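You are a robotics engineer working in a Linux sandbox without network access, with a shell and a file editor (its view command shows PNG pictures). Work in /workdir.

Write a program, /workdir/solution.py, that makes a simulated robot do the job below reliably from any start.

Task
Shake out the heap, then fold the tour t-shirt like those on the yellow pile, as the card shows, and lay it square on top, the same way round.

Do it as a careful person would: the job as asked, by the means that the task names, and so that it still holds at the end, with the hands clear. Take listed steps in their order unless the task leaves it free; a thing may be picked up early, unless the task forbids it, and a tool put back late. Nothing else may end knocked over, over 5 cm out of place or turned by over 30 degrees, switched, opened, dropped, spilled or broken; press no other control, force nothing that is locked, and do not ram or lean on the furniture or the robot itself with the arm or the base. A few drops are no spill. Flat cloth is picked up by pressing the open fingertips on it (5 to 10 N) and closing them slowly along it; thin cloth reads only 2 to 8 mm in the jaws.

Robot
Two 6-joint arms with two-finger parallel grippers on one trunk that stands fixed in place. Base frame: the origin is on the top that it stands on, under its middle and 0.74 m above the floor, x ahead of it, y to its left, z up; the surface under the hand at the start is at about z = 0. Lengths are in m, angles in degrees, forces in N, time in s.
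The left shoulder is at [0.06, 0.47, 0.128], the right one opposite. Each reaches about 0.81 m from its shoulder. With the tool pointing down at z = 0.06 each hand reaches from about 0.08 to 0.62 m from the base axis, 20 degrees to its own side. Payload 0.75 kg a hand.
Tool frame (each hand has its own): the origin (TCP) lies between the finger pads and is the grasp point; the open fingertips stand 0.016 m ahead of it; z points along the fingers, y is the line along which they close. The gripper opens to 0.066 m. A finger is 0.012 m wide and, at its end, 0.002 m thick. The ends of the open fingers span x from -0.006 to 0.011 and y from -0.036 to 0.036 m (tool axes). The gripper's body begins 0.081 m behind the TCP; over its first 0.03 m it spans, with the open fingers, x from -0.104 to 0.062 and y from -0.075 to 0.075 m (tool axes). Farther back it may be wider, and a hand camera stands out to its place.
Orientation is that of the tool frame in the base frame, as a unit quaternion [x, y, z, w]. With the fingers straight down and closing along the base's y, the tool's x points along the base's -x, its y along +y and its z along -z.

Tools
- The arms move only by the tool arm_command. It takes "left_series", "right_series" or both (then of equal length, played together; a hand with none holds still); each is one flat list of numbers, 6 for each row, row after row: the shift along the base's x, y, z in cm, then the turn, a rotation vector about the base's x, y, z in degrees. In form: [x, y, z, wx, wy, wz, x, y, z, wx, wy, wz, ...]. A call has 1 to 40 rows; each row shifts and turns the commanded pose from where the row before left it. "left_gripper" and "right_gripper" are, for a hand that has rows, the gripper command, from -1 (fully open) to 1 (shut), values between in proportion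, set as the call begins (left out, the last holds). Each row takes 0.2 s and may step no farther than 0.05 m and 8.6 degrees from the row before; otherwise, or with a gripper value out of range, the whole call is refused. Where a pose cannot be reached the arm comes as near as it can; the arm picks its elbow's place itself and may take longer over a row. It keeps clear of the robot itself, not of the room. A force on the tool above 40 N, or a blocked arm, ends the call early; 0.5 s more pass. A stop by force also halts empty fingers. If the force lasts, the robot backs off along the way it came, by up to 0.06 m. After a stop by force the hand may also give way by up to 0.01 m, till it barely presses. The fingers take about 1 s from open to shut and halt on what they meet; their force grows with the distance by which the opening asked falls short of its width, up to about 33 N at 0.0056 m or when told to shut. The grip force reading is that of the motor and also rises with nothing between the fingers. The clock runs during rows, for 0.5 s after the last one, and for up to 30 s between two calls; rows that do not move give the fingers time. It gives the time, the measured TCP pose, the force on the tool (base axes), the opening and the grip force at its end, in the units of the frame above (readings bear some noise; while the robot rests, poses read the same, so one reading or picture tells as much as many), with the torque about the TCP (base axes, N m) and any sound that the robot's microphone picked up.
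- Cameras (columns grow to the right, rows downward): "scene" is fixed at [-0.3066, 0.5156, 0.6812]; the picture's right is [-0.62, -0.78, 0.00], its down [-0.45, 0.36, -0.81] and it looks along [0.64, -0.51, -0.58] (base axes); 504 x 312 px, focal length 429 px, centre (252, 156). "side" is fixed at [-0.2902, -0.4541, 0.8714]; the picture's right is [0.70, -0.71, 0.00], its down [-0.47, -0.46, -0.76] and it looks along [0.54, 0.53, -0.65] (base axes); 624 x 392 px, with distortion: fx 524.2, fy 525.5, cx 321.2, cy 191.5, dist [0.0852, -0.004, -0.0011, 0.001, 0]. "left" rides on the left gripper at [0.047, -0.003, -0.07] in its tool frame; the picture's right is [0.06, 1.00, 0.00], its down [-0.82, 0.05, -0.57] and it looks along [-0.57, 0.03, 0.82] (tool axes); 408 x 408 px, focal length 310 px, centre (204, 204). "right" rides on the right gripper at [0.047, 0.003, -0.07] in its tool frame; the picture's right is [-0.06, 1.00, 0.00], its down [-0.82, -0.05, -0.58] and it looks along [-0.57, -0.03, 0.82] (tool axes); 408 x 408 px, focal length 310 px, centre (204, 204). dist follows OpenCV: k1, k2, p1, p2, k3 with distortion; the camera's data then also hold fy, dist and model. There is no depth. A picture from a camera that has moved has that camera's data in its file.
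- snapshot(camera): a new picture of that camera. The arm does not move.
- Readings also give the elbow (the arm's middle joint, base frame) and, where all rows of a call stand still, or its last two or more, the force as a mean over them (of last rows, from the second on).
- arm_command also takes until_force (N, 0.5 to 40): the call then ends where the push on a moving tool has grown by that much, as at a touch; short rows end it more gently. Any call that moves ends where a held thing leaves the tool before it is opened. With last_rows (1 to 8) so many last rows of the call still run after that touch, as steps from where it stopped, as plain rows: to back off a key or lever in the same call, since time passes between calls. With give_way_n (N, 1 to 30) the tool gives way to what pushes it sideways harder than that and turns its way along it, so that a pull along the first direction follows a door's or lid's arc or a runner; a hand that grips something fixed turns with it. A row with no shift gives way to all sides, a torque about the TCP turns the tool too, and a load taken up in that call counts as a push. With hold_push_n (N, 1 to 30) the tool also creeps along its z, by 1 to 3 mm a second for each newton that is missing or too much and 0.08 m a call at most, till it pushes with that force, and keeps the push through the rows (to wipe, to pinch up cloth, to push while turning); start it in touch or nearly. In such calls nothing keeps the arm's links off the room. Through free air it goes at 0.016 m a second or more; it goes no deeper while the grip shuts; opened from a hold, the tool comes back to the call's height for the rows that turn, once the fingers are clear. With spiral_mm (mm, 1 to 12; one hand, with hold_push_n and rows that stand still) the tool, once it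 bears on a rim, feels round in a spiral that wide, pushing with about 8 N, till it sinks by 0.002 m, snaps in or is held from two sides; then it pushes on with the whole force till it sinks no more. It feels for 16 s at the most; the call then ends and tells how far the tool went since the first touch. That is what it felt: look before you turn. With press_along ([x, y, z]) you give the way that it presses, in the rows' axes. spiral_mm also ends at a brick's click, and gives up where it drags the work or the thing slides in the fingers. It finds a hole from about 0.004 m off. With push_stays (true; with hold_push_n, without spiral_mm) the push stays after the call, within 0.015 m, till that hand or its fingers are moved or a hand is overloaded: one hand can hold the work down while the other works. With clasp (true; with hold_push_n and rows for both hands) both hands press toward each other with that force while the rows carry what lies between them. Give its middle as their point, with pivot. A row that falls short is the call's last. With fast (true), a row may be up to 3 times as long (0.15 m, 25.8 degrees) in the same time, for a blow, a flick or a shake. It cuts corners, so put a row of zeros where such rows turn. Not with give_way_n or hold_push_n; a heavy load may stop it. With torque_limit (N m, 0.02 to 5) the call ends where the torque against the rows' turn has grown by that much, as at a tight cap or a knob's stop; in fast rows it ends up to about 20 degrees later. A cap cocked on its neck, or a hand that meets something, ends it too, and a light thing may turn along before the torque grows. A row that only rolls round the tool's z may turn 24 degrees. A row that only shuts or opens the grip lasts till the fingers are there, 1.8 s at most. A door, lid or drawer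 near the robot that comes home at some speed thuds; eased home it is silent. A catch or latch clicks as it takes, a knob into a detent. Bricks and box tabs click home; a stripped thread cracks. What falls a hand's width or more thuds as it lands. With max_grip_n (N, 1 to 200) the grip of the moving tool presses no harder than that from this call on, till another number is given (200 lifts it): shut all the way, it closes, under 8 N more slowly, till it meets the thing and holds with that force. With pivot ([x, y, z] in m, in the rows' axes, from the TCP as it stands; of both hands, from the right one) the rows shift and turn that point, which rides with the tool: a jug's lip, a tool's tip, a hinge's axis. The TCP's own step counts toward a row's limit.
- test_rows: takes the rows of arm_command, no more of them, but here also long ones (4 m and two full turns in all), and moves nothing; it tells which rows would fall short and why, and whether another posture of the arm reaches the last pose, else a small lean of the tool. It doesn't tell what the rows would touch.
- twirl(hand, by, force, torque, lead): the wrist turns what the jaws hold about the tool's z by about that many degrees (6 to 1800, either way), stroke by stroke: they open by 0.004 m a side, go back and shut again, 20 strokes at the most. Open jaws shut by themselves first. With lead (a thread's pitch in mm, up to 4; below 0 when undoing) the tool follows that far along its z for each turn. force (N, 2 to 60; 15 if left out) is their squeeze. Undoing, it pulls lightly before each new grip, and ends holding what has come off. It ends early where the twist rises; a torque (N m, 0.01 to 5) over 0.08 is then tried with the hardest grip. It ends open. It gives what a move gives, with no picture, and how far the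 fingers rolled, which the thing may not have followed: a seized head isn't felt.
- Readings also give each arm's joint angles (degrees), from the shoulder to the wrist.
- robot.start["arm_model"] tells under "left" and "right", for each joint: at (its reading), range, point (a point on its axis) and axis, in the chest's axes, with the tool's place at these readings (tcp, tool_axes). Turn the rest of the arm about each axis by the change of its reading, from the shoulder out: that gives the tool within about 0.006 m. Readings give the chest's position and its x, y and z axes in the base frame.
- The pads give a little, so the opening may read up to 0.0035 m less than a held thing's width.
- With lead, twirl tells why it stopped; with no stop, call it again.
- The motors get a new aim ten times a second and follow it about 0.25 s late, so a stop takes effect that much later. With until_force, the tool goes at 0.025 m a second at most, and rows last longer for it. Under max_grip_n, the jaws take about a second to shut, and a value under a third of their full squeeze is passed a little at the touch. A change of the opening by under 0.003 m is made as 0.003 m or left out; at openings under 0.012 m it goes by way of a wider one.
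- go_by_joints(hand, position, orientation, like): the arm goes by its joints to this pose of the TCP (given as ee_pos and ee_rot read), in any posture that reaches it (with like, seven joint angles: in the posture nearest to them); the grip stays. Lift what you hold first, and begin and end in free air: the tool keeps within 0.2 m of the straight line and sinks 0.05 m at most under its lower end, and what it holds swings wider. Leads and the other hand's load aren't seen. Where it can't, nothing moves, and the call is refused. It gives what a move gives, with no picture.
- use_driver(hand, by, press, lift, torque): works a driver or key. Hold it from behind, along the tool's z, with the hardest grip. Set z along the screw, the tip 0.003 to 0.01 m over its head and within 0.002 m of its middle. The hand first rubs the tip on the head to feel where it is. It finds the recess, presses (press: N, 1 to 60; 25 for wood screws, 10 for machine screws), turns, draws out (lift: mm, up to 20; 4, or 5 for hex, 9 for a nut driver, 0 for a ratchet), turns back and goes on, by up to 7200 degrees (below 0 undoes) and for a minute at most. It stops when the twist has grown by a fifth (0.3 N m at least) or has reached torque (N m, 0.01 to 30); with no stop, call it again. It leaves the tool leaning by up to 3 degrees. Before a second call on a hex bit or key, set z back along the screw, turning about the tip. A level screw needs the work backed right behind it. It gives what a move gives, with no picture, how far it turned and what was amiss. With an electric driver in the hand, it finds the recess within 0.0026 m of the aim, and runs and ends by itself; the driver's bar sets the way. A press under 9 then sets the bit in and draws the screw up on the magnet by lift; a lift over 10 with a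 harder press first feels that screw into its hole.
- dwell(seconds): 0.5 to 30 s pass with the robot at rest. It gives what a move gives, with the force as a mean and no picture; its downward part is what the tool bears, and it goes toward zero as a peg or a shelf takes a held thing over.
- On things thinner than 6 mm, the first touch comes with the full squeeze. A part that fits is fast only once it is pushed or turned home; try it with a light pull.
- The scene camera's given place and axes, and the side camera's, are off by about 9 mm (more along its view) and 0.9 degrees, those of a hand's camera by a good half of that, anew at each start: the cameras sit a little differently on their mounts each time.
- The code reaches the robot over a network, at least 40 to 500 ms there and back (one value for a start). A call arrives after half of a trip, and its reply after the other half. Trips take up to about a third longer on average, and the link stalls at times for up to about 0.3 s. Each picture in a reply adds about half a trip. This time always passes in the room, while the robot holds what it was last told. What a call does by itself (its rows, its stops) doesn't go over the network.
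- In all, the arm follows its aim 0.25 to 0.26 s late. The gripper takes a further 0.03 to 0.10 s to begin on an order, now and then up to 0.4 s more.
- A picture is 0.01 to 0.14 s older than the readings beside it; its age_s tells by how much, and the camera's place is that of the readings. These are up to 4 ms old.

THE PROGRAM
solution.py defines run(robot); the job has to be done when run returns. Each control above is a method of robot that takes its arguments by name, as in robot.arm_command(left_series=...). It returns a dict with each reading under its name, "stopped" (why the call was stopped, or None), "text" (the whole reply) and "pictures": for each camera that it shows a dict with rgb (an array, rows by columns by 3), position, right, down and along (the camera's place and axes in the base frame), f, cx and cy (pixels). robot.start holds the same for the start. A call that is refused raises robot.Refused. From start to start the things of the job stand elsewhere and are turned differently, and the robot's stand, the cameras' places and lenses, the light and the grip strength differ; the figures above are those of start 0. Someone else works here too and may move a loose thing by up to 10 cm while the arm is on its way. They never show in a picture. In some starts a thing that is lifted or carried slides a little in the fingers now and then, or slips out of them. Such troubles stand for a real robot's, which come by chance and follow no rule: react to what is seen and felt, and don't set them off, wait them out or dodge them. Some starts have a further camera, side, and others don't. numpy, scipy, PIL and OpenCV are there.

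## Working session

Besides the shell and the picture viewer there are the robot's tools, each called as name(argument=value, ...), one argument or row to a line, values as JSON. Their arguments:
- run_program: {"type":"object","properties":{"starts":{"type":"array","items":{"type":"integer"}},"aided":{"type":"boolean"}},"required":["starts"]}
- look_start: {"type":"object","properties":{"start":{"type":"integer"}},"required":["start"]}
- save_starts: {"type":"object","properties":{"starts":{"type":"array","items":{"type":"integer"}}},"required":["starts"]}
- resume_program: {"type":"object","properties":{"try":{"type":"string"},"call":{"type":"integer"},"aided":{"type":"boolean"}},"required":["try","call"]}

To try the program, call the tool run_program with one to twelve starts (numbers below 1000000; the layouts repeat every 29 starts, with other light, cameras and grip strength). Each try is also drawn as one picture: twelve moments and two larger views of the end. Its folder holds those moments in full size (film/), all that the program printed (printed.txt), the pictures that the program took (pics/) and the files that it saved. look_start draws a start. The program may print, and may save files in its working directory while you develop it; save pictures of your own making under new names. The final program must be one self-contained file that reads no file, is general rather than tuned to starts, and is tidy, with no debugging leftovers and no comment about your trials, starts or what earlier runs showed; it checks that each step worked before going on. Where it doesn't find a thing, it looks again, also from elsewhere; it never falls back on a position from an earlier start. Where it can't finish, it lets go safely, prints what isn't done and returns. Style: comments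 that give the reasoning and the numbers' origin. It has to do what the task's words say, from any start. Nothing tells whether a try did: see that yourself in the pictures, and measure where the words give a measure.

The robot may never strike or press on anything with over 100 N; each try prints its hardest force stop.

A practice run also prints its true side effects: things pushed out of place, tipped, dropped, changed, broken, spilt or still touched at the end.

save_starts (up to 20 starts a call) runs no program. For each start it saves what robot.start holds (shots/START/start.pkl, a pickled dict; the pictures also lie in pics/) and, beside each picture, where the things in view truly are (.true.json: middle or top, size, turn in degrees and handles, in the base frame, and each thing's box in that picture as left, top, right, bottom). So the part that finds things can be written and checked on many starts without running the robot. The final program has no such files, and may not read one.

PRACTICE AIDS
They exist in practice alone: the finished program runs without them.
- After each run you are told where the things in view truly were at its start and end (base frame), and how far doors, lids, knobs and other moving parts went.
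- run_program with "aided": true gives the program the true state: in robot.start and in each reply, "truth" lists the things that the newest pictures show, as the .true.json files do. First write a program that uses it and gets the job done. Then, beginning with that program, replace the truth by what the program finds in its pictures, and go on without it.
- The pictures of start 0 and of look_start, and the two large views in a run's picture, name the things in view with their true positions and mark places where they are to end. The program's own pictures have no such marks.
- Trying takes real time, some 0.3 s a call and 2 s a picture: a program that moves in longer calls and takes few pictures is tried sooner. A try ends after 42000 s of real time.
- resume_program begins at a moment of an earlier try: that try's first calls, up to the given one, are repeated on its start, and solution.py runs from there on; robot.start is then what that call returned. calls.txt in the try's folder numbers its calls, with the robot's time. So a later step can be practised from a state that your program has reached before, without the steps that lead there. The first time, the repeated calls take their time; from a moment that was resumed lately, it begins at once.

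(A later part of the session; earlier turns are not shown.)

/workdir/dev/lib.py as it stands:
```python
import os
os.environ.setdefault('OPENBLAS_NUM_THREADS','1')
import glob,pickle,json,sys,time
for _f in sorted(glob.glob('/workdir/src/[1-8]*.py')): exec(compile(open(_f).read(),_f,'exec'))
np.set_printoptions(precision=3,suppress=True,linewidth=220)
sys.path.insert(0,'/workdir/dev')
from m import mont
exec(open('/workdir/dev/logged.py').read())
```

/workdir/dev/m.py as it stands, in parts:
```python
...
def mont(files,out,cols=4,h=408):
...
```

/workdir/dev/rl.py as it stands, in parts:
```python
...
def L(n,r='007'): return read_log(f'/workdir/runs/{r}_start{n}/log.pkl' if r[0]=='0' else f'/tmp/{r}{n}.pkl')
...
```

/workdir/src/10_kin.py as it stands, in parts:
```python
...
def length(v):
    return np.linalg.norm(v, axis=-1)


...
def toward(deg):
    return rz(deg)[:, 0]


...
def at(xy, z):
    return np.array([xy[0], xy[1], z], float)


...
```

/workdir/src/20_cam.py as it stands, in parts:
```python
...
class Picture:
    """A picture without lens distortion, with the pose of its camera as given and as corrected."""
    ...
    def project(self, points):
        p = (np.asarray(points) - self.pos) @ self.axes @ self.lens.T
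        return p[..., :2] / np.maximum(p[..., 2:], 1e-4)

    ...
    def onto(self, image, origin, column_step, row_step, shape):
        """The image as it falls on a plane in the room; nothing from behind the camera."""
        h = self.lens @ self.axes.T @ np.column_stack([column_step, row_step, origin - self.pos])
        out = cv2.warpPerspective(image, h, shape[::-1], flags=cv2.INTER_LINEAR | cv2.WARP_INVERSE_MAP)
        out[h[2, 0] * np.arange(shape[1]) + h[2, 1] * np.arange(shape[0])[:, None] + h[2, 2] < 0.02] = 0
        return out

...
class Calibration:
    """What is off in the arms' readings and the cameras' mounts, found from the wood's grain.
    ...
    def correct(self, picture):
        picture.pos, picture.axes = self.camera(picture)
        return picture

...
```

View /workdir/start0/pics/000_scene.png

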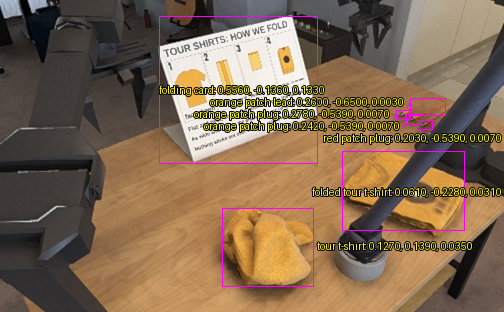

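View /workdir/start0/pics/000_side.png

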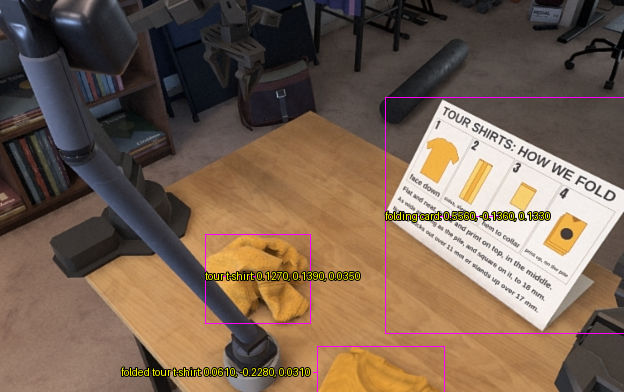

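```bash
cd /workdir/dev; cat rl.py tops.py sheet.py zoom.py pick.py hang.py lay.py cov.py m.py; python3 rl.py 007 "[0,28,21,11,8,18,3,1,2,4,5,6]" | cut -c1-700
```

```text
from lib import *
def L(n,r='007'): return read_log(f'/workdir/runs/{r}_start{n}/log.pkl' if r[0]=='0' else f'/tmp/{r}{n}.pkl')
if __name__=='__main__':
  for n in eval(sys.argv[2]):
    G=L(n,sys.argv[1]); print('==',n,'wall %.0f min'%((G[-1][2]-G[0][2])/60),'sim',G[-1][1]); o=[]
    for k,t,w,a,r in G:
        if k!='note': continue
        if a[0]=='cal': o.append('cal%s'%str(r['fit']))
        if a[0]=='pinch': o.append('%.0f:P[%s %s]'%(t,a[1],' '.join('%s%.1fmm/%.0fN'%(h[0],r['w'][h]*1e3,r['f0'][h][2]) for h in r['w'])))
        if a[0]=='held': o.append('h(%s)'%','.join('%.1f'%(v*1e3) for v in r['w'].values())+(' STOP' if r['stop'] else ''))
        if a[0]=='look': o.append('L[%s %.2f]'%(a[1],r['truth']['lies_open']))
        if a[0]=='error': o.append(r['text'].strip().split('\n')[-1])
    print(*o)
from rl import *
def looks(n,r):
    G=L(n,r); C=Calibration(['left','right','scene','side']); out=[]; P=[]
    for k,t,w,a,rep in G:
        if k=='note' and a[0]=='cal': C.errors=rep['errors']; wood=rep['wood']
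        if k=='arm_command': P=[]
        if k=='snapshot': P.append(C.correct(Picture(a['camera'],rep['pictures'][a['camera']])))
        if k=='note' and a[0] in('look','hang'): out.append((a,t,list(P),rep.get('truth'),wood))
    return out
def topim(P,wood,tr,txt,box=(90,360,90,440)):
    T=Top([(p,yellowness(p.rgb)-wood[p.name]) for p in P],.005); im=T.rgb[...,::-1].clip(0,255).astype(np.uint8).copy()
    if tr:
        for i,c in enumerate(tr['own_corners']+[tr['neck']]): cv2.circle(im,tuple(map_cell(c).round().astype(int).tolist()),3,[(0,0,255),(255,0,255),(255,0,0),(255,255,0),(255,255,255)][i],-1 if c[2]<.004 else 1)
    im=im[box[0]:box[1],box[2]:box[3]].copy(); cv2.putText(im,txt,(3,14),0,.5,(255,255,255),1); return im
if __name__=='__main__':
    rows=[]
    for n in eval(sys.argv[2]):
        rows.append([topim(P,w,tr,'%d %s %.2f'%(n,a[1],tr['lies_open'] if tr else 0)) for a,t,P,tr,w in looks(n,sys.argv[1]) if a[0]=='look'])
    k=max(map(len,rows)); mont([i for r in rows for i in (r+[r[0]*0]*k)[:k]],'/workdir/view/a.jpg',k,270)
# sheet.py round start [cams] : all pictures after the survey
from rl import *
r,n=sys.argv[1],int(sys.argv[2]); G=L(n,r); cams=sys.argv[3].split(',') if len(sys.argv)>3 else None; ims=[]; on=False
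for k,t,w,a,rep in G:
    if k=='note' and a[0]=='cal': on=True
    if on and k=='snapshot' and (not cams or a['camera'] in cams):
        im=rep['pictures'][a['camera']]['rgb'][...,::-1].copy(); cv2.putText(im,'%s %.0f'%(a['camera'],t),(4,20),0,.7,(255,255,255),2); ims.append(im)
print(len(ims)); mont(ims,'/workdir/view/a.jpg',int(sys.argv[4]) if len(sys.argv)>4 else 6,int(sys.argv[5]) if len(sys.argv)>5 else 330)
from tops import *
ims=[]
for n,i in eval(sys.argv[2]):
    a,t,P,tr,w=[l for l in looks(n,sys.argv[1]) if l[0][0]=='look'][i]; p=P[0]; c=np.array(tr['centre'])
    im=p.onto(p.rgb,np.array([c[0]+.22,c[1]+.33,.005]),(0,-.0008,0),(-.0008,0,0),(550,825))[...,::-1].copy()
    im=(im*(190/np.percentile(im[...,2],80))).clip(0,255).astype(np.uint8)
    for j,q in enumerate(tr['own_corners']+[tr['neck']]): cv2.circle(im,(int((c[1]+.33-q[1])/.0008),int((c[0]+.22-q[0])/.0008)),3,[(0,0,255),(255,0,255),(255,0,0),(255,255,0),(255,255,255)][j],1)
    ims.append(im)
mont(ims,'/workdir/view/a.jpg',2,550)
from rl import *
ims=[]
for n,cam,t0,*crop in eval(sys.argv[2]):
    G=[e for e in L(n,sys.argv[1]) if e[0]=='snapshot' and e[3]['camera']==cam]; e=min(G,key=lambda e:abs(e[1]-t0)); im=e[4]['pictures'][cam]['rgb'][...,::-1].copy()
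    if crop: x,y,s=crop; im=im[y:y+s,x:x+s].copy()
    im=cv2.resize(im,None,fx=500/len(im),fy=500/len(im),interpolation=cv2.INTER_CUBIC); cv2.putText(im,'%d %s %.0f'%(n,cam,e[1]),(3,16),0,.6,(255,255,255),1); ims.append(im)
mont(ims,'/workdir/view/a.jpg',4,500)
from tops import *
ims=[]
for n in eval(sys.argv[2]):
    for a,t,P,tr,w in looks(n,sys.argv[1]):
        if a[0]=='hang' and a[1] in sys.argv[3].split(','):
            for p in P:
                if p.name=='side':
                    im=p.rgb[...,::-1].copy()
                    for i,c in enumerate(tr['own_corners']+[tr['neck']]): cv2.circle(im,tuple(p.project(c).round().astype(int).tolist()),2,[(0,0,255),(255,0,255),(255,0,0),(255,255,0),(255,255,255)][i],-1)
                    im=im[:300,280:520].copy(); cv2.putText(im,'%d %s'%(n,a[1]),(3,290),0,.5,(255,255,255),1); ims.append(im)
mont(ims,'/workdir/view/a.jpg',7,400)
from fake import things
from rl import *
half=np.array([(0,0),(.168,0),(.168,.285),(.218,.272),(.271,.365),(.165,.437),(.063,.472),(0,.46)]); O=np.vstack([half,half[::-1]*[-1,1]])
O=np.vstack([np.linspace(a,b,8) for a,b in zip(O,O[1:])])-[0,.25]
def boxd(P,c,yaw,h): q=abs((P-c)@rz(yaw)[:2,:2])-h; return length(np.maximum(q,0))+np.minimum(q.max(-1),0)
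for n in range(29):
    th={}
    for f in sorted(glob.glob(f'/workdir/shots/{n}/pics/*.true.json')):
        for t in json.load(open(f))['things']:
            if not(t['name'].startswith('folded') and t['centre'][2]<.02): th[t['name']]=t
    for f in glob.glob(f'/workdir/runs/007_start{n}/log.pkl'):
        for e in read_log(f):
            if e[0]!='note':
                for t in e[4].get('truth') or []:
                    if t['name']=='folding card': th[t['name']]=t
    if 'folding card' not in th or n==22: continue
    k,p=th['folding card'],th['folded tour t-shirt']; C=np.stack(np.meshgrid(np.arange(.1,.5,.005),np.arange(.05,.35,.005)),-1).reshape(-1,1,2); o=[]
    for phi in (0,20,40,50,60,70,80,90,100,120,180,220,240,270,300,330):
        P=C+O@rz(phi-90)[:2,:2].T
        d=np.minimum.reduce([boxd(P,k['centre'][:2],k['yaw'],[.21,.0965]),boxd(P,p['centre'][:2],p['yaw'],[.105,.12]),length(P)-.047,length(P-[.06,.47])-.10,.55-P[...,1],P[...,0]+.08]).min(1)
        o.append('%4.0f'%(d.max()*1e3))
    R=rz(k['yaw'])[:2,:2]; cs=np.array(k['centre'][:2])+np.array([[-.21,-.0965],[.21,-.0965]])@R.T
    print('%2d'%n,*o,cs.round(2).ravel(),np.round(p['centre'][:2],2),p['yaw']+90)
from rl import *
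G=[e for e in L(0) if e[0]=='snapshot' and e[3]['camera']=='left']
red=np.median([e[4]['pictures']['left']['rgb'][...,0] for e in G[:6]],axis=0); free=shrink(red>75,8); free[:135]=True; free[:4]=0;free[-4:]=0;free[:,:4]=0;free[:,-4:]=0
cv2.imwrite('../view/b.png',free*255)
P=np.stack(np.meshgrid(np.arange(-.07,.64,.015),np.arange(-.12,.53,.015)),-1).reshape(-1,2); P=P[(length(P)>.06)&(length(P-[.06,.47])>.11)&~((P[:,0]>.53)&(P[:,1]<.15))&~((P[:,0]<.05)&(P[:,1]<.12))&~((P[:,0]>.55)&(P[:,1]>.4))]; P=np.c_[P,P[:,0]*0]
def caps(h,pose):
    A=axes_of(h,pose); e,w=links(h,joints(h,pose[:3],A))[:2]; p=pose[:3]
    return [(SHOULDER[h]*[1,1,0],SHOULDER[h],.07),(SHOULDER[h],e,.045),(e,w,.04),(w,p-A[:,2]*.1,.045),(p+A@[0,-.06,-.09],p+A@[0,.06,-.09],.03),(p+A@[.05,0,-.07],p+A@[-.09,0,-.1],.03),(p-A[:,2]*.06,p,.04)]
def vis(h,pose,obs):
    A=axes_of(h,pose); c=pose[:3]+A@MOUNT[h][0]; q=(P-c)@(A@MOUNT[h][1]); px=(q[:,:2]/np.maximum(q[:,2:],.01)*310+204).astype(int); ok=(px>=0).all(1)&(px<408).all(1); ok[ok]=free[px[ok,1],px[ok,0]]
    d=unit(P-c)
    for a,b,r in obs:
        for t in np.linspace(0,1,6):
            m=a+(b-a)*t-c; s=d@m; ok&=(m@m-s*s>r*r)|(s<0)|(s>length(P-c))
    return ok*(1-.35*length((P-c)[:,:2])/c[2])*(1-.25*(length(P-c)-.5))
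post=[(np.zeros(3),UP*.7,.025)]
def score(x,mode):
    l,r=x[:6],x[6:]; cl,cr=caps('left',l),caps('right',r); pen=0
    for h,p in(('left',l),('right',r))[:mode]:
        A=axes_of(h,p); pen+=beyond(h,p)*30+max(0,length(p[:3]-A[:,2]*HAND-SHOULDER[h])-.57)*30+max(0,abs(p[5])-165)*.05+max(0,25-joints(h,p[:3],A)[4])*.05+max(0,.17-length(p[:2]))*9+max(0,abs(p[4])-25)*.02
    if mode==1: 
        w=(P[:,0]>.03)&(P[:,1]<.47)&(P[:,0]<.5)&(P[:,1]>-.05); return vis('left',l,post+cl[:3])[w].mean()-pen
    pen+=max(0,.27-length(l[:3]-r[:3]))*9
    return np.maximum(vis('left',l,post+cr+cl[:3]),vis('right',r,post+cl+cr[:3])).mean()-pen
rng=np.random.default_rng(int(sys.argv[1])); S=np.array([.05,.05,.05,12,10,25]*2); ims=[]
for mode in(2,1):
  for k in range(3):
    x=np.r_[.33,.3,.5,35,0,rng.choice([-160,-90,0,90,160]),.25,-.05,.5,50,0,rng.choice([160,-160,90])]; s=score(x,mode)
    for i in range(2500):
        y=x+S*rng.normal(size=12)*(rng.random(12)<.3)*rng.choice([1,.3]); t=score(y,mode)
        if t>s: x,s=y,t
    l,r=x[:6],x[6:]; v=np.maximum(vis('left',l,post+caps('right',r)*(mode-1)+caps('left',l)[:3]),vis('right',r,post+caps('left',l))*(mode-1)); print(mode,'%.3f %.3f'%(s,(v>0).mean()),x.round(2),flush=True)
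import sys,cv2,numpy as np,glob,os
def mont(files,out,cols=4,h=408):
    ims=[]
    for f in files:
        im=cv2.imread(f) if isinstance(f,str) else f
        im=cv2.resize(im,(int(im.shape[1]*h/im.shape[0]),h),interpolation=cv2.INTER_CUBIC if h>im.shape[0] else cv2.INTER_AREA)
        if isinstance(f,str): cv2.putText(im,os.path.basename(f)[:-4],(3,14),0,0.5,(0,255,0),1)
        ims.append(im)
    rows=[np.hstack(ims[i:i+cols]) for i in range(0,len(ims),cols)]
    W=max(r.shape[1] for r in rows)
    cv2.imwrite(out,np.vstack([np.pad(r,((0,0),(0,W-r.shape[1]),(0,0))) for r in rows]))
if __name__=='__main__':
    mont(sys.argv[4:],sys.argv[1],int(sys.argv[2]),int(sys.argv[3]))
== 0 wall 53 min sim 109.1
cal(1671, 0.00027267052816968895) 19:P[heap l4.7mm/2N] h(4.3) h(4.0) L[lay1 0.26] 36:P[tip1 l4.0mm/11N] h(4.0) h(3.7) h(3.4) L[lay2 0.43] 52:P[tip2 r4.3mm/12N] h(4.0) h(3.4,4.0) L[diagonal 0.49] 67:P[hem l8.1mm/12N r4.0mm/11N] h(8.1,4.0) h(6.8,4.0) L[hem lay 0.24] 92:P[hem l7.7mm/14N r4.0mm/12N] h(7.4,4.0) h(6.5,3.7) L[hem lay 0.44] <run_path>.Trouble: not flat
== 28 wall 47 min sim 111.8
cal(1570, 0.00026403242737251475) 19:P[heap l6.7mm/2N] h(6.5) h(6.2) L[lay1 0.30] 37:P[tip1 l4.1mm/2N] h(4.1) h(3.5) h(3.5) L[lay2 0.40] 53:P[tip2 r3.5mm/12N] h(3.5) h(3.5,3.5) L[diagonal 0.50] 73:P[fetch l6.5mm/12N] h(6.5) h(4.9) h(4.9) L[fetch 0.43] 98:P[hem l9.2mm/9N r5.1mm/11N] h(8.9,4.6) h(7.8,0.0) L[hem lay 0.24] <run_path>.Trouble: not flat
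== 21 wall 50 min sim 116.6
cal(1463, 0.0002986391595245978) 23:P[heap l6.8mm/2N] h(6.5) h(6.4) L[lay1 0.37] 41:P[tip1 l4.6mm/14N] h(4.4) h(4.3) h(4.4) L[lay2 0.35] 58:P[tip2 r6.4mm/13N] h(6.1) h(4.4,6.1) L[diagonal 0.33] 80:P[fetch l6.2mm/3N] h(6.2) h(6.1) h(4.0) L[fetch 0.39] 101:P[hem l8.1mm/15N r4.8mm/5N] h(7.8,4.8) h(5.7,4.4) L[hem lay 0.31] <run_path>.Trouble: not flat
== 11 wall 50 min sim 109.9
cal(1498, 0.00027782472411790054) 23:P[heap l6.5mm/2N] h(6.1) h(6.1) L[lay1 0.28] 42:P[tip1 l5.3mm/8N] h(3.4) h(3.0) h(3.4) L[lay2 0.38] 57:P[tip2 r2.3mm/5N] h(2.3) h(3.4,2.3) L[diagonal 0.54] 75:P[fetch l6.5mm/12N] h(6.1) h(6.1) h(4.9) L[fetch 0.33] 95:P[hem l19.0mm/20N r4.6mm/4N] h(18.2,4.6) h(14.1,4.6) L[hem lay 0.24] <run_path>.Trouble: not flat
== 8 wall 51 min sim 115.9
cal(1384, 0.00032954957569031145) 20:P[heap l10.5mm/2N] h(9.9) h(10.2) L[lay1 0.20] 39:P[tip1 l6.6mm/13N] h(6.5) h(6.3) h(6.1) L[lay2 0.36] 56:P[tip2 r4.4mm/8N] h(4.4) h(6.1,4.4) L[diagonal 0.41] 76:P[fetch l6.0mm/1N] h(5.1) h(4.9) h(4.4) L[fetch 0.27] 98:P[hem l7.7mm/16N r4.9mm/9N] h(7.1,4.8) h(6.6,4.1) L[hem lay 0.32] <run_path>.Trouble: not flat
== 18 wall 59 min sim 123.1
cal(1650, 0.0002696527604449753) 21:P[heap l8.2mm/3N] h(7.8) h(7.7) L[lay1 0.25] 39:P[fetch l8.3mm/14N] h(8.2) h(7.7) h(7.3) L[fetch 0.19] 60:P[fetch l12.1mm/18N] h(11.2) h(10.7) h(10.4) L[fetch 0.25] 82:P[fetch l7.5mm/18N] h(7.1) h(7.0) h(7.0) L[fetch 0.22] 105:P[fetch l12.4mm/16N] h(11.2) h(9.7) h(9.4) L[fetch 0.19] <run_path>.Trouble: hem
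== 3 wall 55 min sim 112.8
cal(1722, 0.0002899564389014791) 22:P[heap l11.2mm/3N] h(10.6) h(9.9) L[lay1 0.24] 44:P[fetch l6.1mm/20N] h(4.9) h(4.7) h(4.3) L[fetch 0.19] 70:P[fetch l7.9mm/15N] h(7.6) h(6.8) h(6.5) L[fetch 0.20] 96:P[hem l6.7mm/22N r7.9mm/7N] h(6.5,7.7) h(5.8,4.7) L[hem lay 0.48] <run_path>.Trouble: not flat
== 1 wall 54 min sim 113.0
cal(1399, 0.0002771036809029335) 22:P[heap l7.8mm/5N] h(7.0) h(6.7) L[lay1 0.26] 46:P[fetch l7.0mm/18N] h(5.2) h(4.8) h(4.4) L[fetch 0.41] 68:P[hem l8.1mm/18N r4.1mm/11N] h(7.4,4.1) h(7.0,3.7) L[hem lay 0.31] 94:P[hem l9.6mm/14N r4.1mm/8N] h(8.9,4.1) h(7.8,3.7) L[hem lay 0.23] <run_path>.Trouble: not flat
== 2 wall 55 min sim 110.9
cal(1705, 0.00023990364700869597) 24:P[heap l6.7mm/2N] h(6.0) h(6.0) L[lay1 0.25] 40:P[fetch l10.5mm/19N] h(10.3) h(9.7) h(9.5) L[fetch 0.23] 57:P[fetch l10.7mm/12N] h(10.5) h(9.7) h(9.0) L[fetch 0.23] 76:P[fetch l13.0mm/13N] h(12.7) h(11.8) h(11.2) L[fetch 0.24] 96:P[fetch l12.0mm/12N] h(11.8) h(11.0) h(10.5) L[fetch 0.23] <run_path>.Trouble: hem
== 4 wall 52 min sim 137.0
cal(1542, 0.0003454374932050739) 29:P[heap l8.1mm/2N] h(7.4) h(6.7) L[lay1 0.28] 52:P[tip1 l5.2mm/10N] h(4.8) h(4.8) h(4.4) L[lay2 0.37] 70:P[tip2 r4.4mm/9N] h(4.1) h(4.8,4.1) L[diagonal 0.53] 89:P[fetch l3.3mm/14N] h(3.3) h(3.3) h(3.3) L[fetch 0.37] 117:P[hem l7.0mm/20N r5.9mm/11N] h(6.7,5.6) h(5.2,3.0) L[hem lay 0.33] <run_path>.Trouble: not flat
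== 5 wall 39 min sim 80.9
cal(1606, 0.0002517404402685628) 23:P[heap l7.7mm/2N] h(7.0) h(6.5) L[lay1 0.24] 41:P[fetch l8.5mm/25N] h(8.0) h(7.7) h(7.7) L[fetch 0.35] 65:P[hem l6.5mm/16N r8.3mm/12N] h(6.3,8.0) h(4.5,8.0) L[hem lay 0.49] <run_path>.Trouble: reach left [nan nan]
== 6 wall 52 min sim 119.6
cal(1414, 0.0003472299199355714) 22:P[heap l10.3mm/3N] h(9.1) h(8.6) L[lay1 0.24] 44:P[tip1 l3.6mm/7N] h(3.6) h(3.4) h(3.4) L[lay2 0.36] 59:P[tip2 r4.3mm/11N] h(4.3) h(3.1,4.3) L[diagonal 0.49] 78:P[hem l4.6mm/11N r7.7mm/12N] h(4.6,7.4) h(4.3,5.0) L[hem lay 0.35] 102:P[hem l8.4mm/15N r6.7mm/10N] h(7.9,6.5) h(7.0,3.8) L[hem lay 0.39] <run_path>.Trouble: not flat
```

```bash
cd /workdir/dev; python3 tops.py 007 "[0,28,21,11,8,4,6]"; python3 - <<'E'
import cv2
im=cv2.imread('/workdir/view/a.jpg'); print(im.shape)
cv2.imwrite('/workdir/view/b.jpg',im[:,:1050])
E
```

```text
(1890, 1750, 3)
```

View /workdir/view/b.jpg

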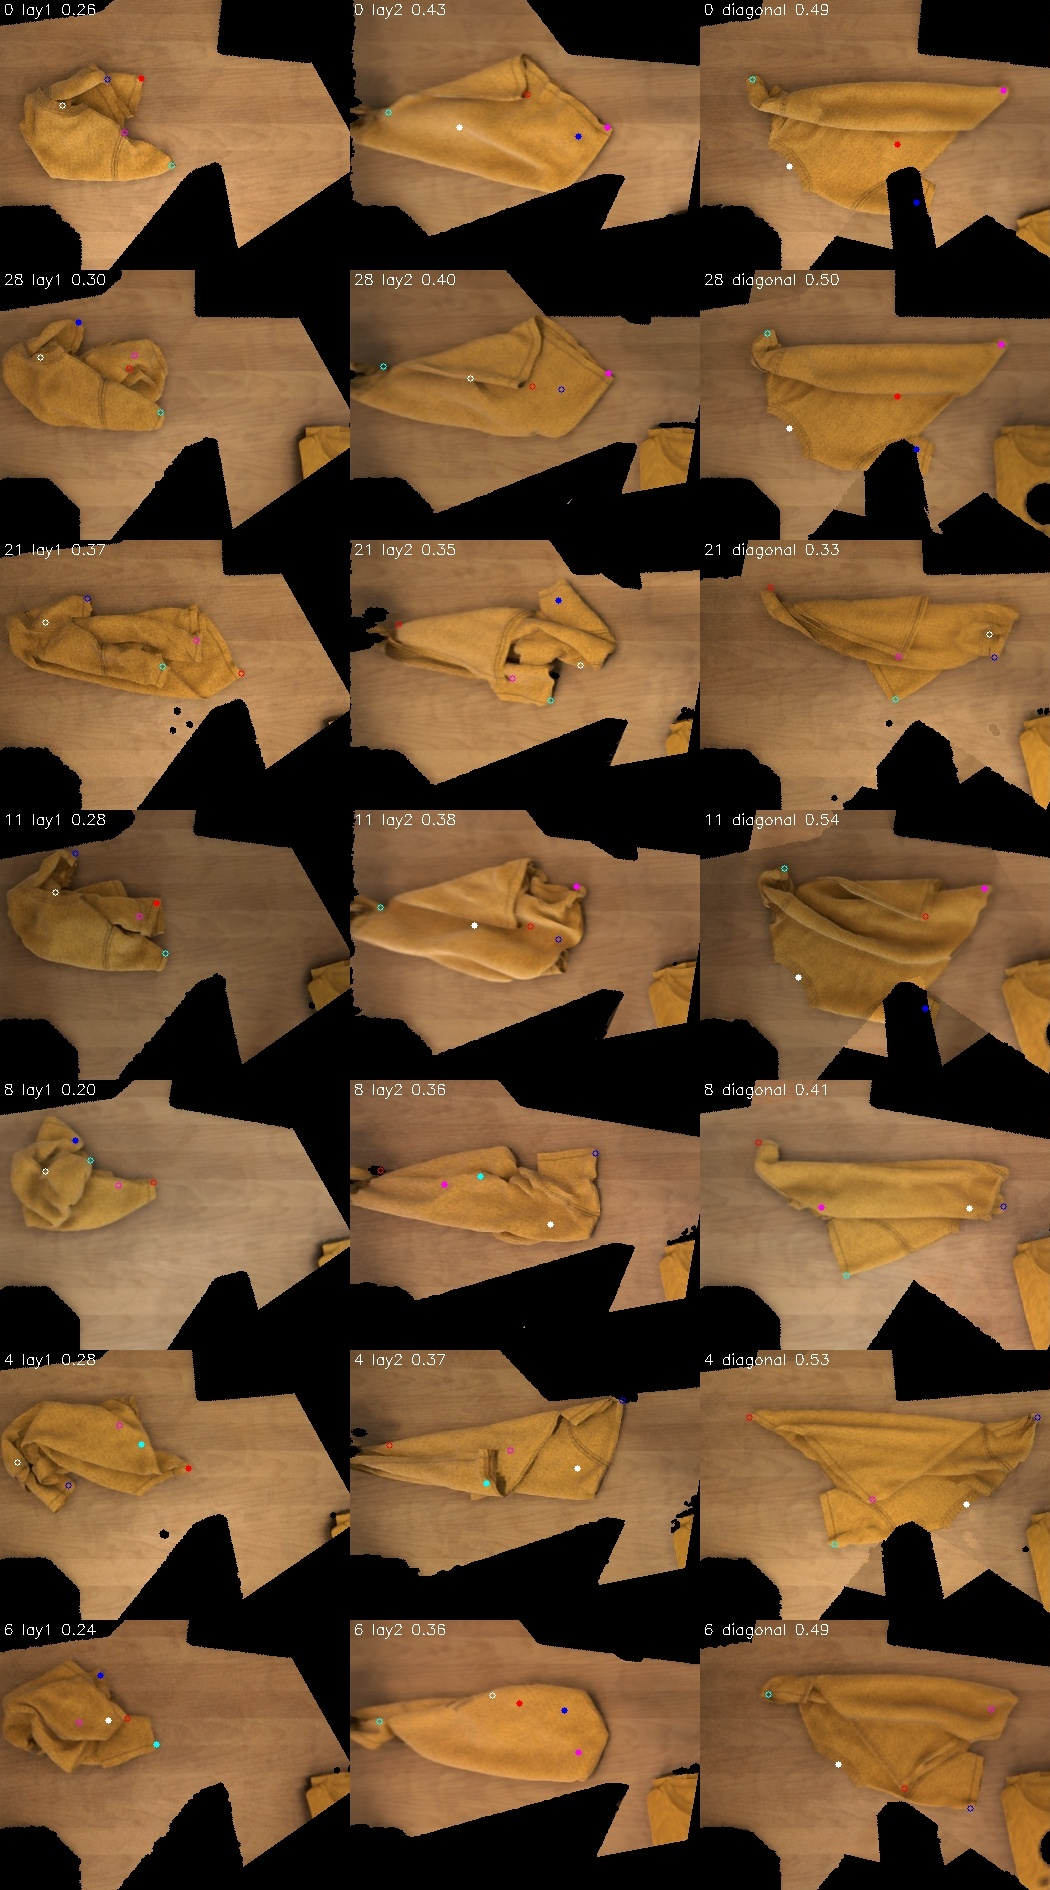

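```bash
cd /workdir/dev; python3 - <<'E'
from rl import *
ims=[]
for n in (0,3):
  G=L(n)
  for e in G:
    if e[0]=='snapshot' and e[3]['camera'] in('side','scene') and (e[1]<20 or 66<e[1]<80 or n==3 and e[1]>96):
        im=e[4]['pictures'][e[3]['camera']]['rgb'][...,::-1].copy(); im=((im/255.)**.6*255).astype(np.uint8); ims.append(im)
print(len(ims)); mont(ims[:6],'/workdir/view/a.jpg',2,440)
for n in (28,5,4):
  for e in L(n):
    if e[0]=='arm_command' and ('reach' in e[4]['text'] or e[4]['stopped']): print(n,e[1],e[4]['stopped'],e[4]['text'][:330].replace('\n',' | '))
E
```

```text
8
28 101.7 stopped in row 5 (right hand): the held thing left the tool; the commanded pose is now the measured one time_s: 101.7 | left_ee_pos: [0.3093, 0.1929, 0.3548] | left_ee_rot: [-0.12, 0.987, -0.066, 0.081] | left_force: [-1.7, 3.1, -3.1] | left_moment: [0.02, -0.01, -0.02] | left_width: 0.0089 | left_gripper_force: 32.1 | left_joint angles: [49.9, -0.1, 0.0, 66.0, -3.7, 102.6, 62.6] | left_elbow: [0.0981, 0.4249, 0.428] | right_ee_pos: [0.2971, -0.048
5 80.9 None time_s: 80.9 | left_ee_pos: [0.4094, -0.0513, 0.0236] | left_ee_rot: [0.602, 0.792, -0.055, 0.092] | left_force: [-0.2, 0.4, 1.2] | left_moment: [0.08, 0.07, -0.05] | left_width: 0.0658 | left_gripper_force: 0.1 | left_joint angles: [55.3, 58.3, 0.0, 34.8, 2.8, 74.9, -19.6] | left_elbow: [0.223, 0.2341, 0.2351] | right_ee_pos: [0.1706, -0.0172, 0
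```

View /workdir/view/a.jpg

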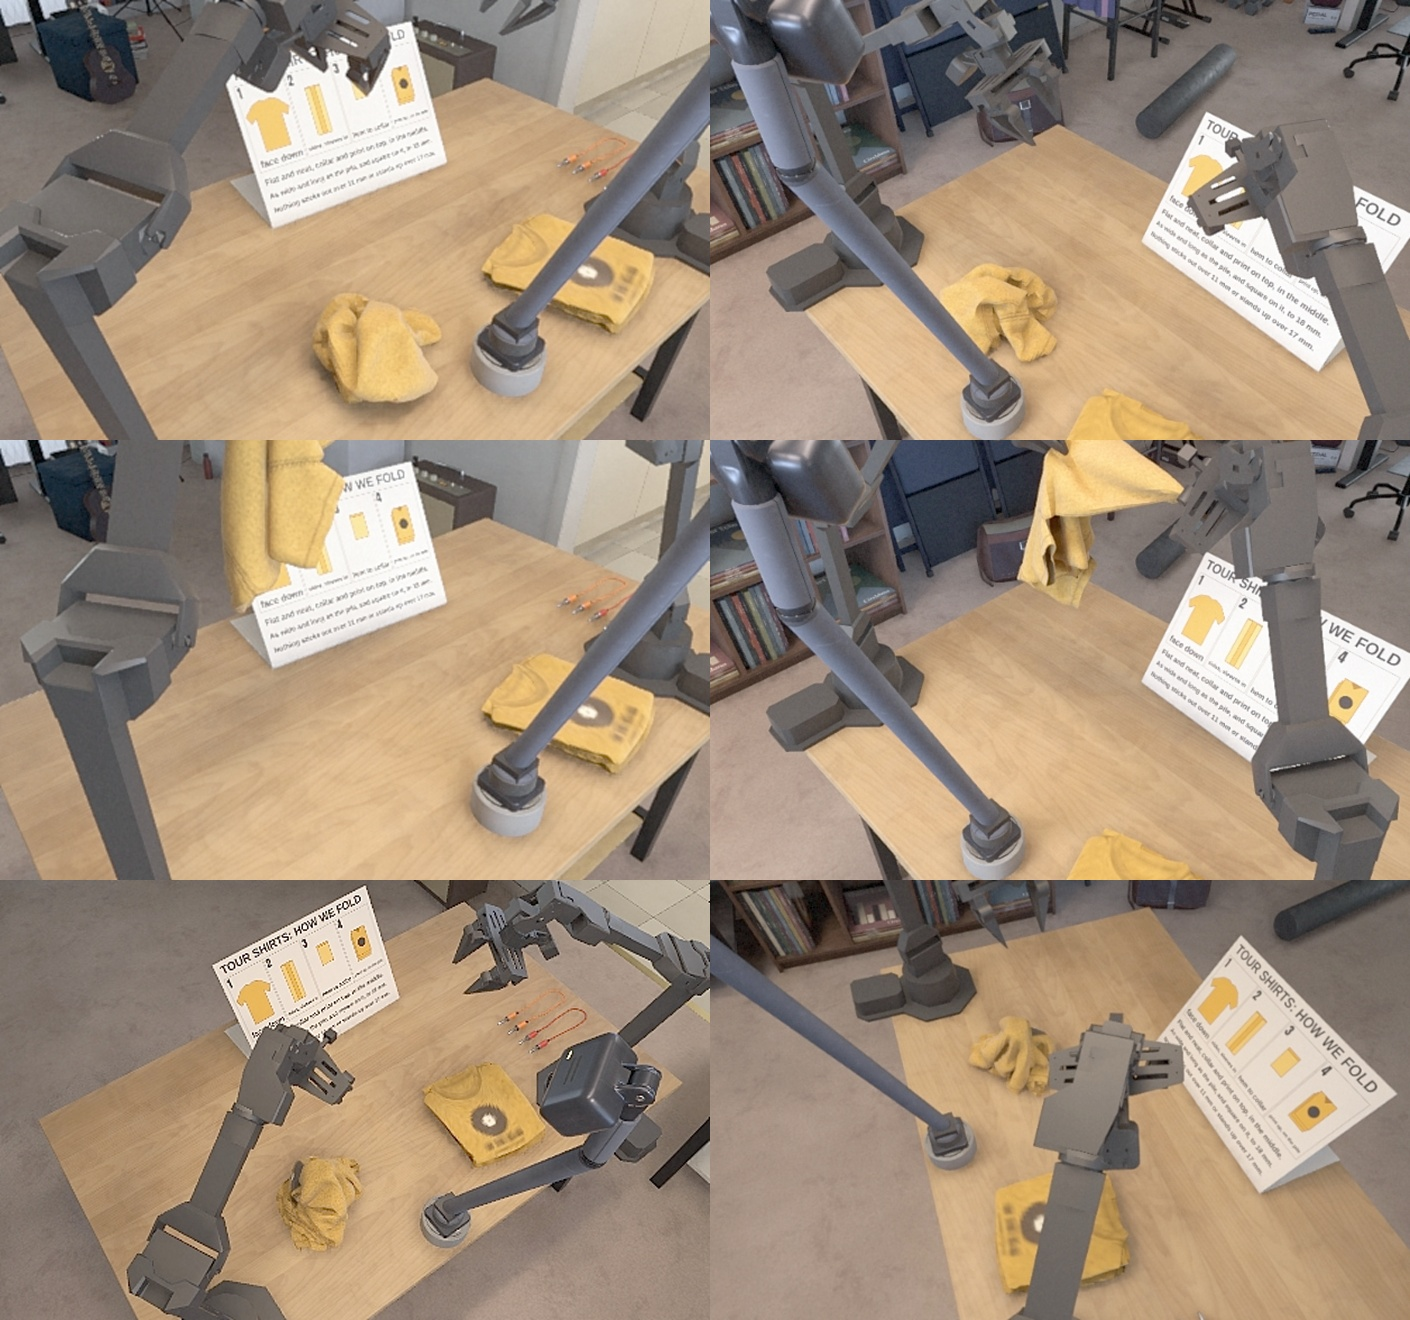

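```bash
cd /workdir/dev; cat > pile0.py <<'E'
from rl import *
def survey(n,r='007'):
    G=L(n,r); P=[]; tr={}
    for k,t,w,a,rep in G:
        if k=='snapshot':
            P.append(Picture(a['camera'],rep['pictures'][a['camera']]))
            for x in rep.get('truth') or []:
                if not(x['name'].startswith('folded') and x['centre'][2]<.02): tr[x['name']]=x
        if k=='note' and a[0]=='cal':
            C=Calibration(['left','right','scene','side']); C.errors=rep['errors']; return [C.correct(p) for p in P],rep['wood'],tr,G
if __name__=='__main__':
  ims=[]
  for n in (0,28,21,11,8,18,3,1,2,4,5,6):
    P,wood,tr,G=survey(n); seen={}
    for k,t,w,a,rep in G:
        if k!='note':
            for x in rep.get('truth') or []:
                if x['name']!='tour t-shirt': seen.setdefault((x['name'],round(x['centre'][2],2)),[]).append(x['centre'][:2])
    print(n,{k[0]:round(float(np.ptp(v,axis=0).max()),3) for k,v in seen.items() if 'plug' not in k[0] and np.ptp(v,axis=0).max()>.002},end='; ')
    p=tr['folded tour t-shirt']; c=np.array(p['centre'][:2]); a=toward(p['yaw']+90); u=toward(p['yaw'])
    q=min([x for x in P if x.name=='right'],key=lambda x:length(x.project(at(c,.04))-[204,120]))
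    im=q.onto(q.rgb,at(c,.041)+a*.16-u*.16,u*.001,-a*.001,(320,320))[...,::-1].copy(); cv2.rectangle(im,(160-107,160-122),(160+107,160+122),(255,0,0),1); ims.append(im)
  mont(ims,'/workdir/view/a.jpg',4,320)
E
python3 pile0.py
```

```text
0 {}; 28 {}; 21 {}; 11 {}; 8 {}; 18 {}; 3 {}; 1 {}; 2 {}; 4 {}; 5 {}; 6 {}; 
```

View /workdir/view/a.jpg

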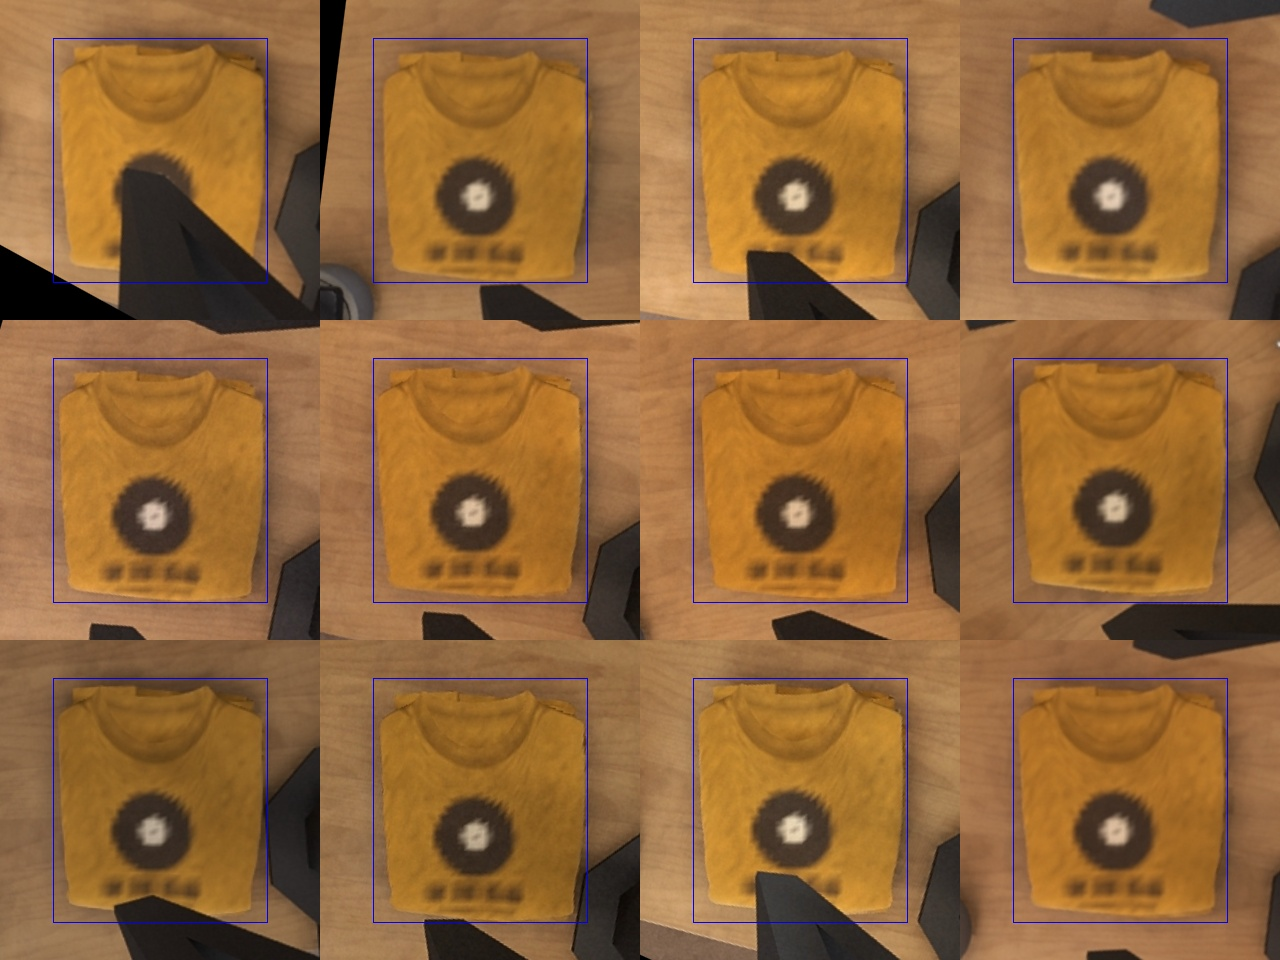

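```bash
cd /workdir/dev; python3 - <<'E'
from rl import *
import collections
c=collections.Counter()
for n in (0,28,21,11,8,18,3,1,2,4,5,6):
  for e in L(n):
    if e[0]=='arm_command':
        t=e[4]['text']; t2=' | '.join(l for l in t.split('\n') if not l.startswith(('left_','right_','time_s','chest')))
        if t2.strip(): 
            import re; k=re.sub(r'[-\d.]+','#',t2)[:260]; c[k]+=1
            if c[k]==1: print(n,e[1],t2[:420])
print(list(c.values())); print([k for k in e[4]] if e[0]!='note' else '')
E
```

```text
0 1.0 left joints allow a turn about the tool's z of: [170.0, -170.0] | right joints allow a turn about the tool's z of: [170.0, -170.0]
0 16.1 left joints allow a turn about the tool's z of: [160.0, -190.0]
0 48.7 right joints allow a turn about the tool's z of: [20.0, -320.0]
28 101.7 left joints allow a turn about the tool's z of: [230.0, -110.0] | right joints allow a turn about the tool's z of: [60.0, -280.0] | stopped in row 5 (right hand): the held thing left the tool; the commanded pose is now the measured one
21 45.0 left hand out of reach, approached as far as the arm can: row 11 (row 11: the arm is stretched; short by 0.038 m and 4.0 degrees) | left joints allow a turn about the tool's z of: [290.0, -50.0]
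21 73.6 left joints allow a turn about the tool's z of: [200.0, -140.0] | stops so far: 1, the hardest at 40 N | stopped in row 10 (left hand): the force on the tool passed its limit at 40 N (the readings are from after the stop); the commanded pose is now the measured one
21 79.6 left joints allow a turn about the tool's z of: [200.0, -140.0] | stops so far: 1, the hardest at 40 N
21 81.8 left joints allow a turn about the tool's z of: [200.0, -140.0] | right joints allow a turn about the tool's z of: [80.0, -260.0] | stops so far: 1, the hardest at 40 N
3 104.2 right hand out of reach, approached as far as the arm can: row 25 (row 25: the arm is stretched; short by 0.035 m and 10.0 degrees) | left joints allow a turn about the tool's z of: [220.0, -120.0] | right joints allow a turn about the tool's z of: [60.0, -280.0]
3 112.8 left joints allow a turn about the tool's z of: [320.0, -20.0] | right joints allow a turn about the tool's z of: [130.0, -210.0] | stops so far: 1, the hardest at 40 N | stopped in row 8 (right hand): the force on the tool passed its limit at 40 N (the readings are from after the stop); the commanded pose is now the measured one
5 80.9 right hand out of reach, approached as far as the arm can: row 1 (row 1: the arm can't take that pose from this posture; short by 0.0 m and 3.0 degrees) | left joints allow a turn about the tool's z of: [150.0, -190.0] | right joints allow a turn about the tool's z of: [10.0, -330.0]
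[200, 142, 21, 1, 3, 1, 3, 8, 1, 1, 1]
```

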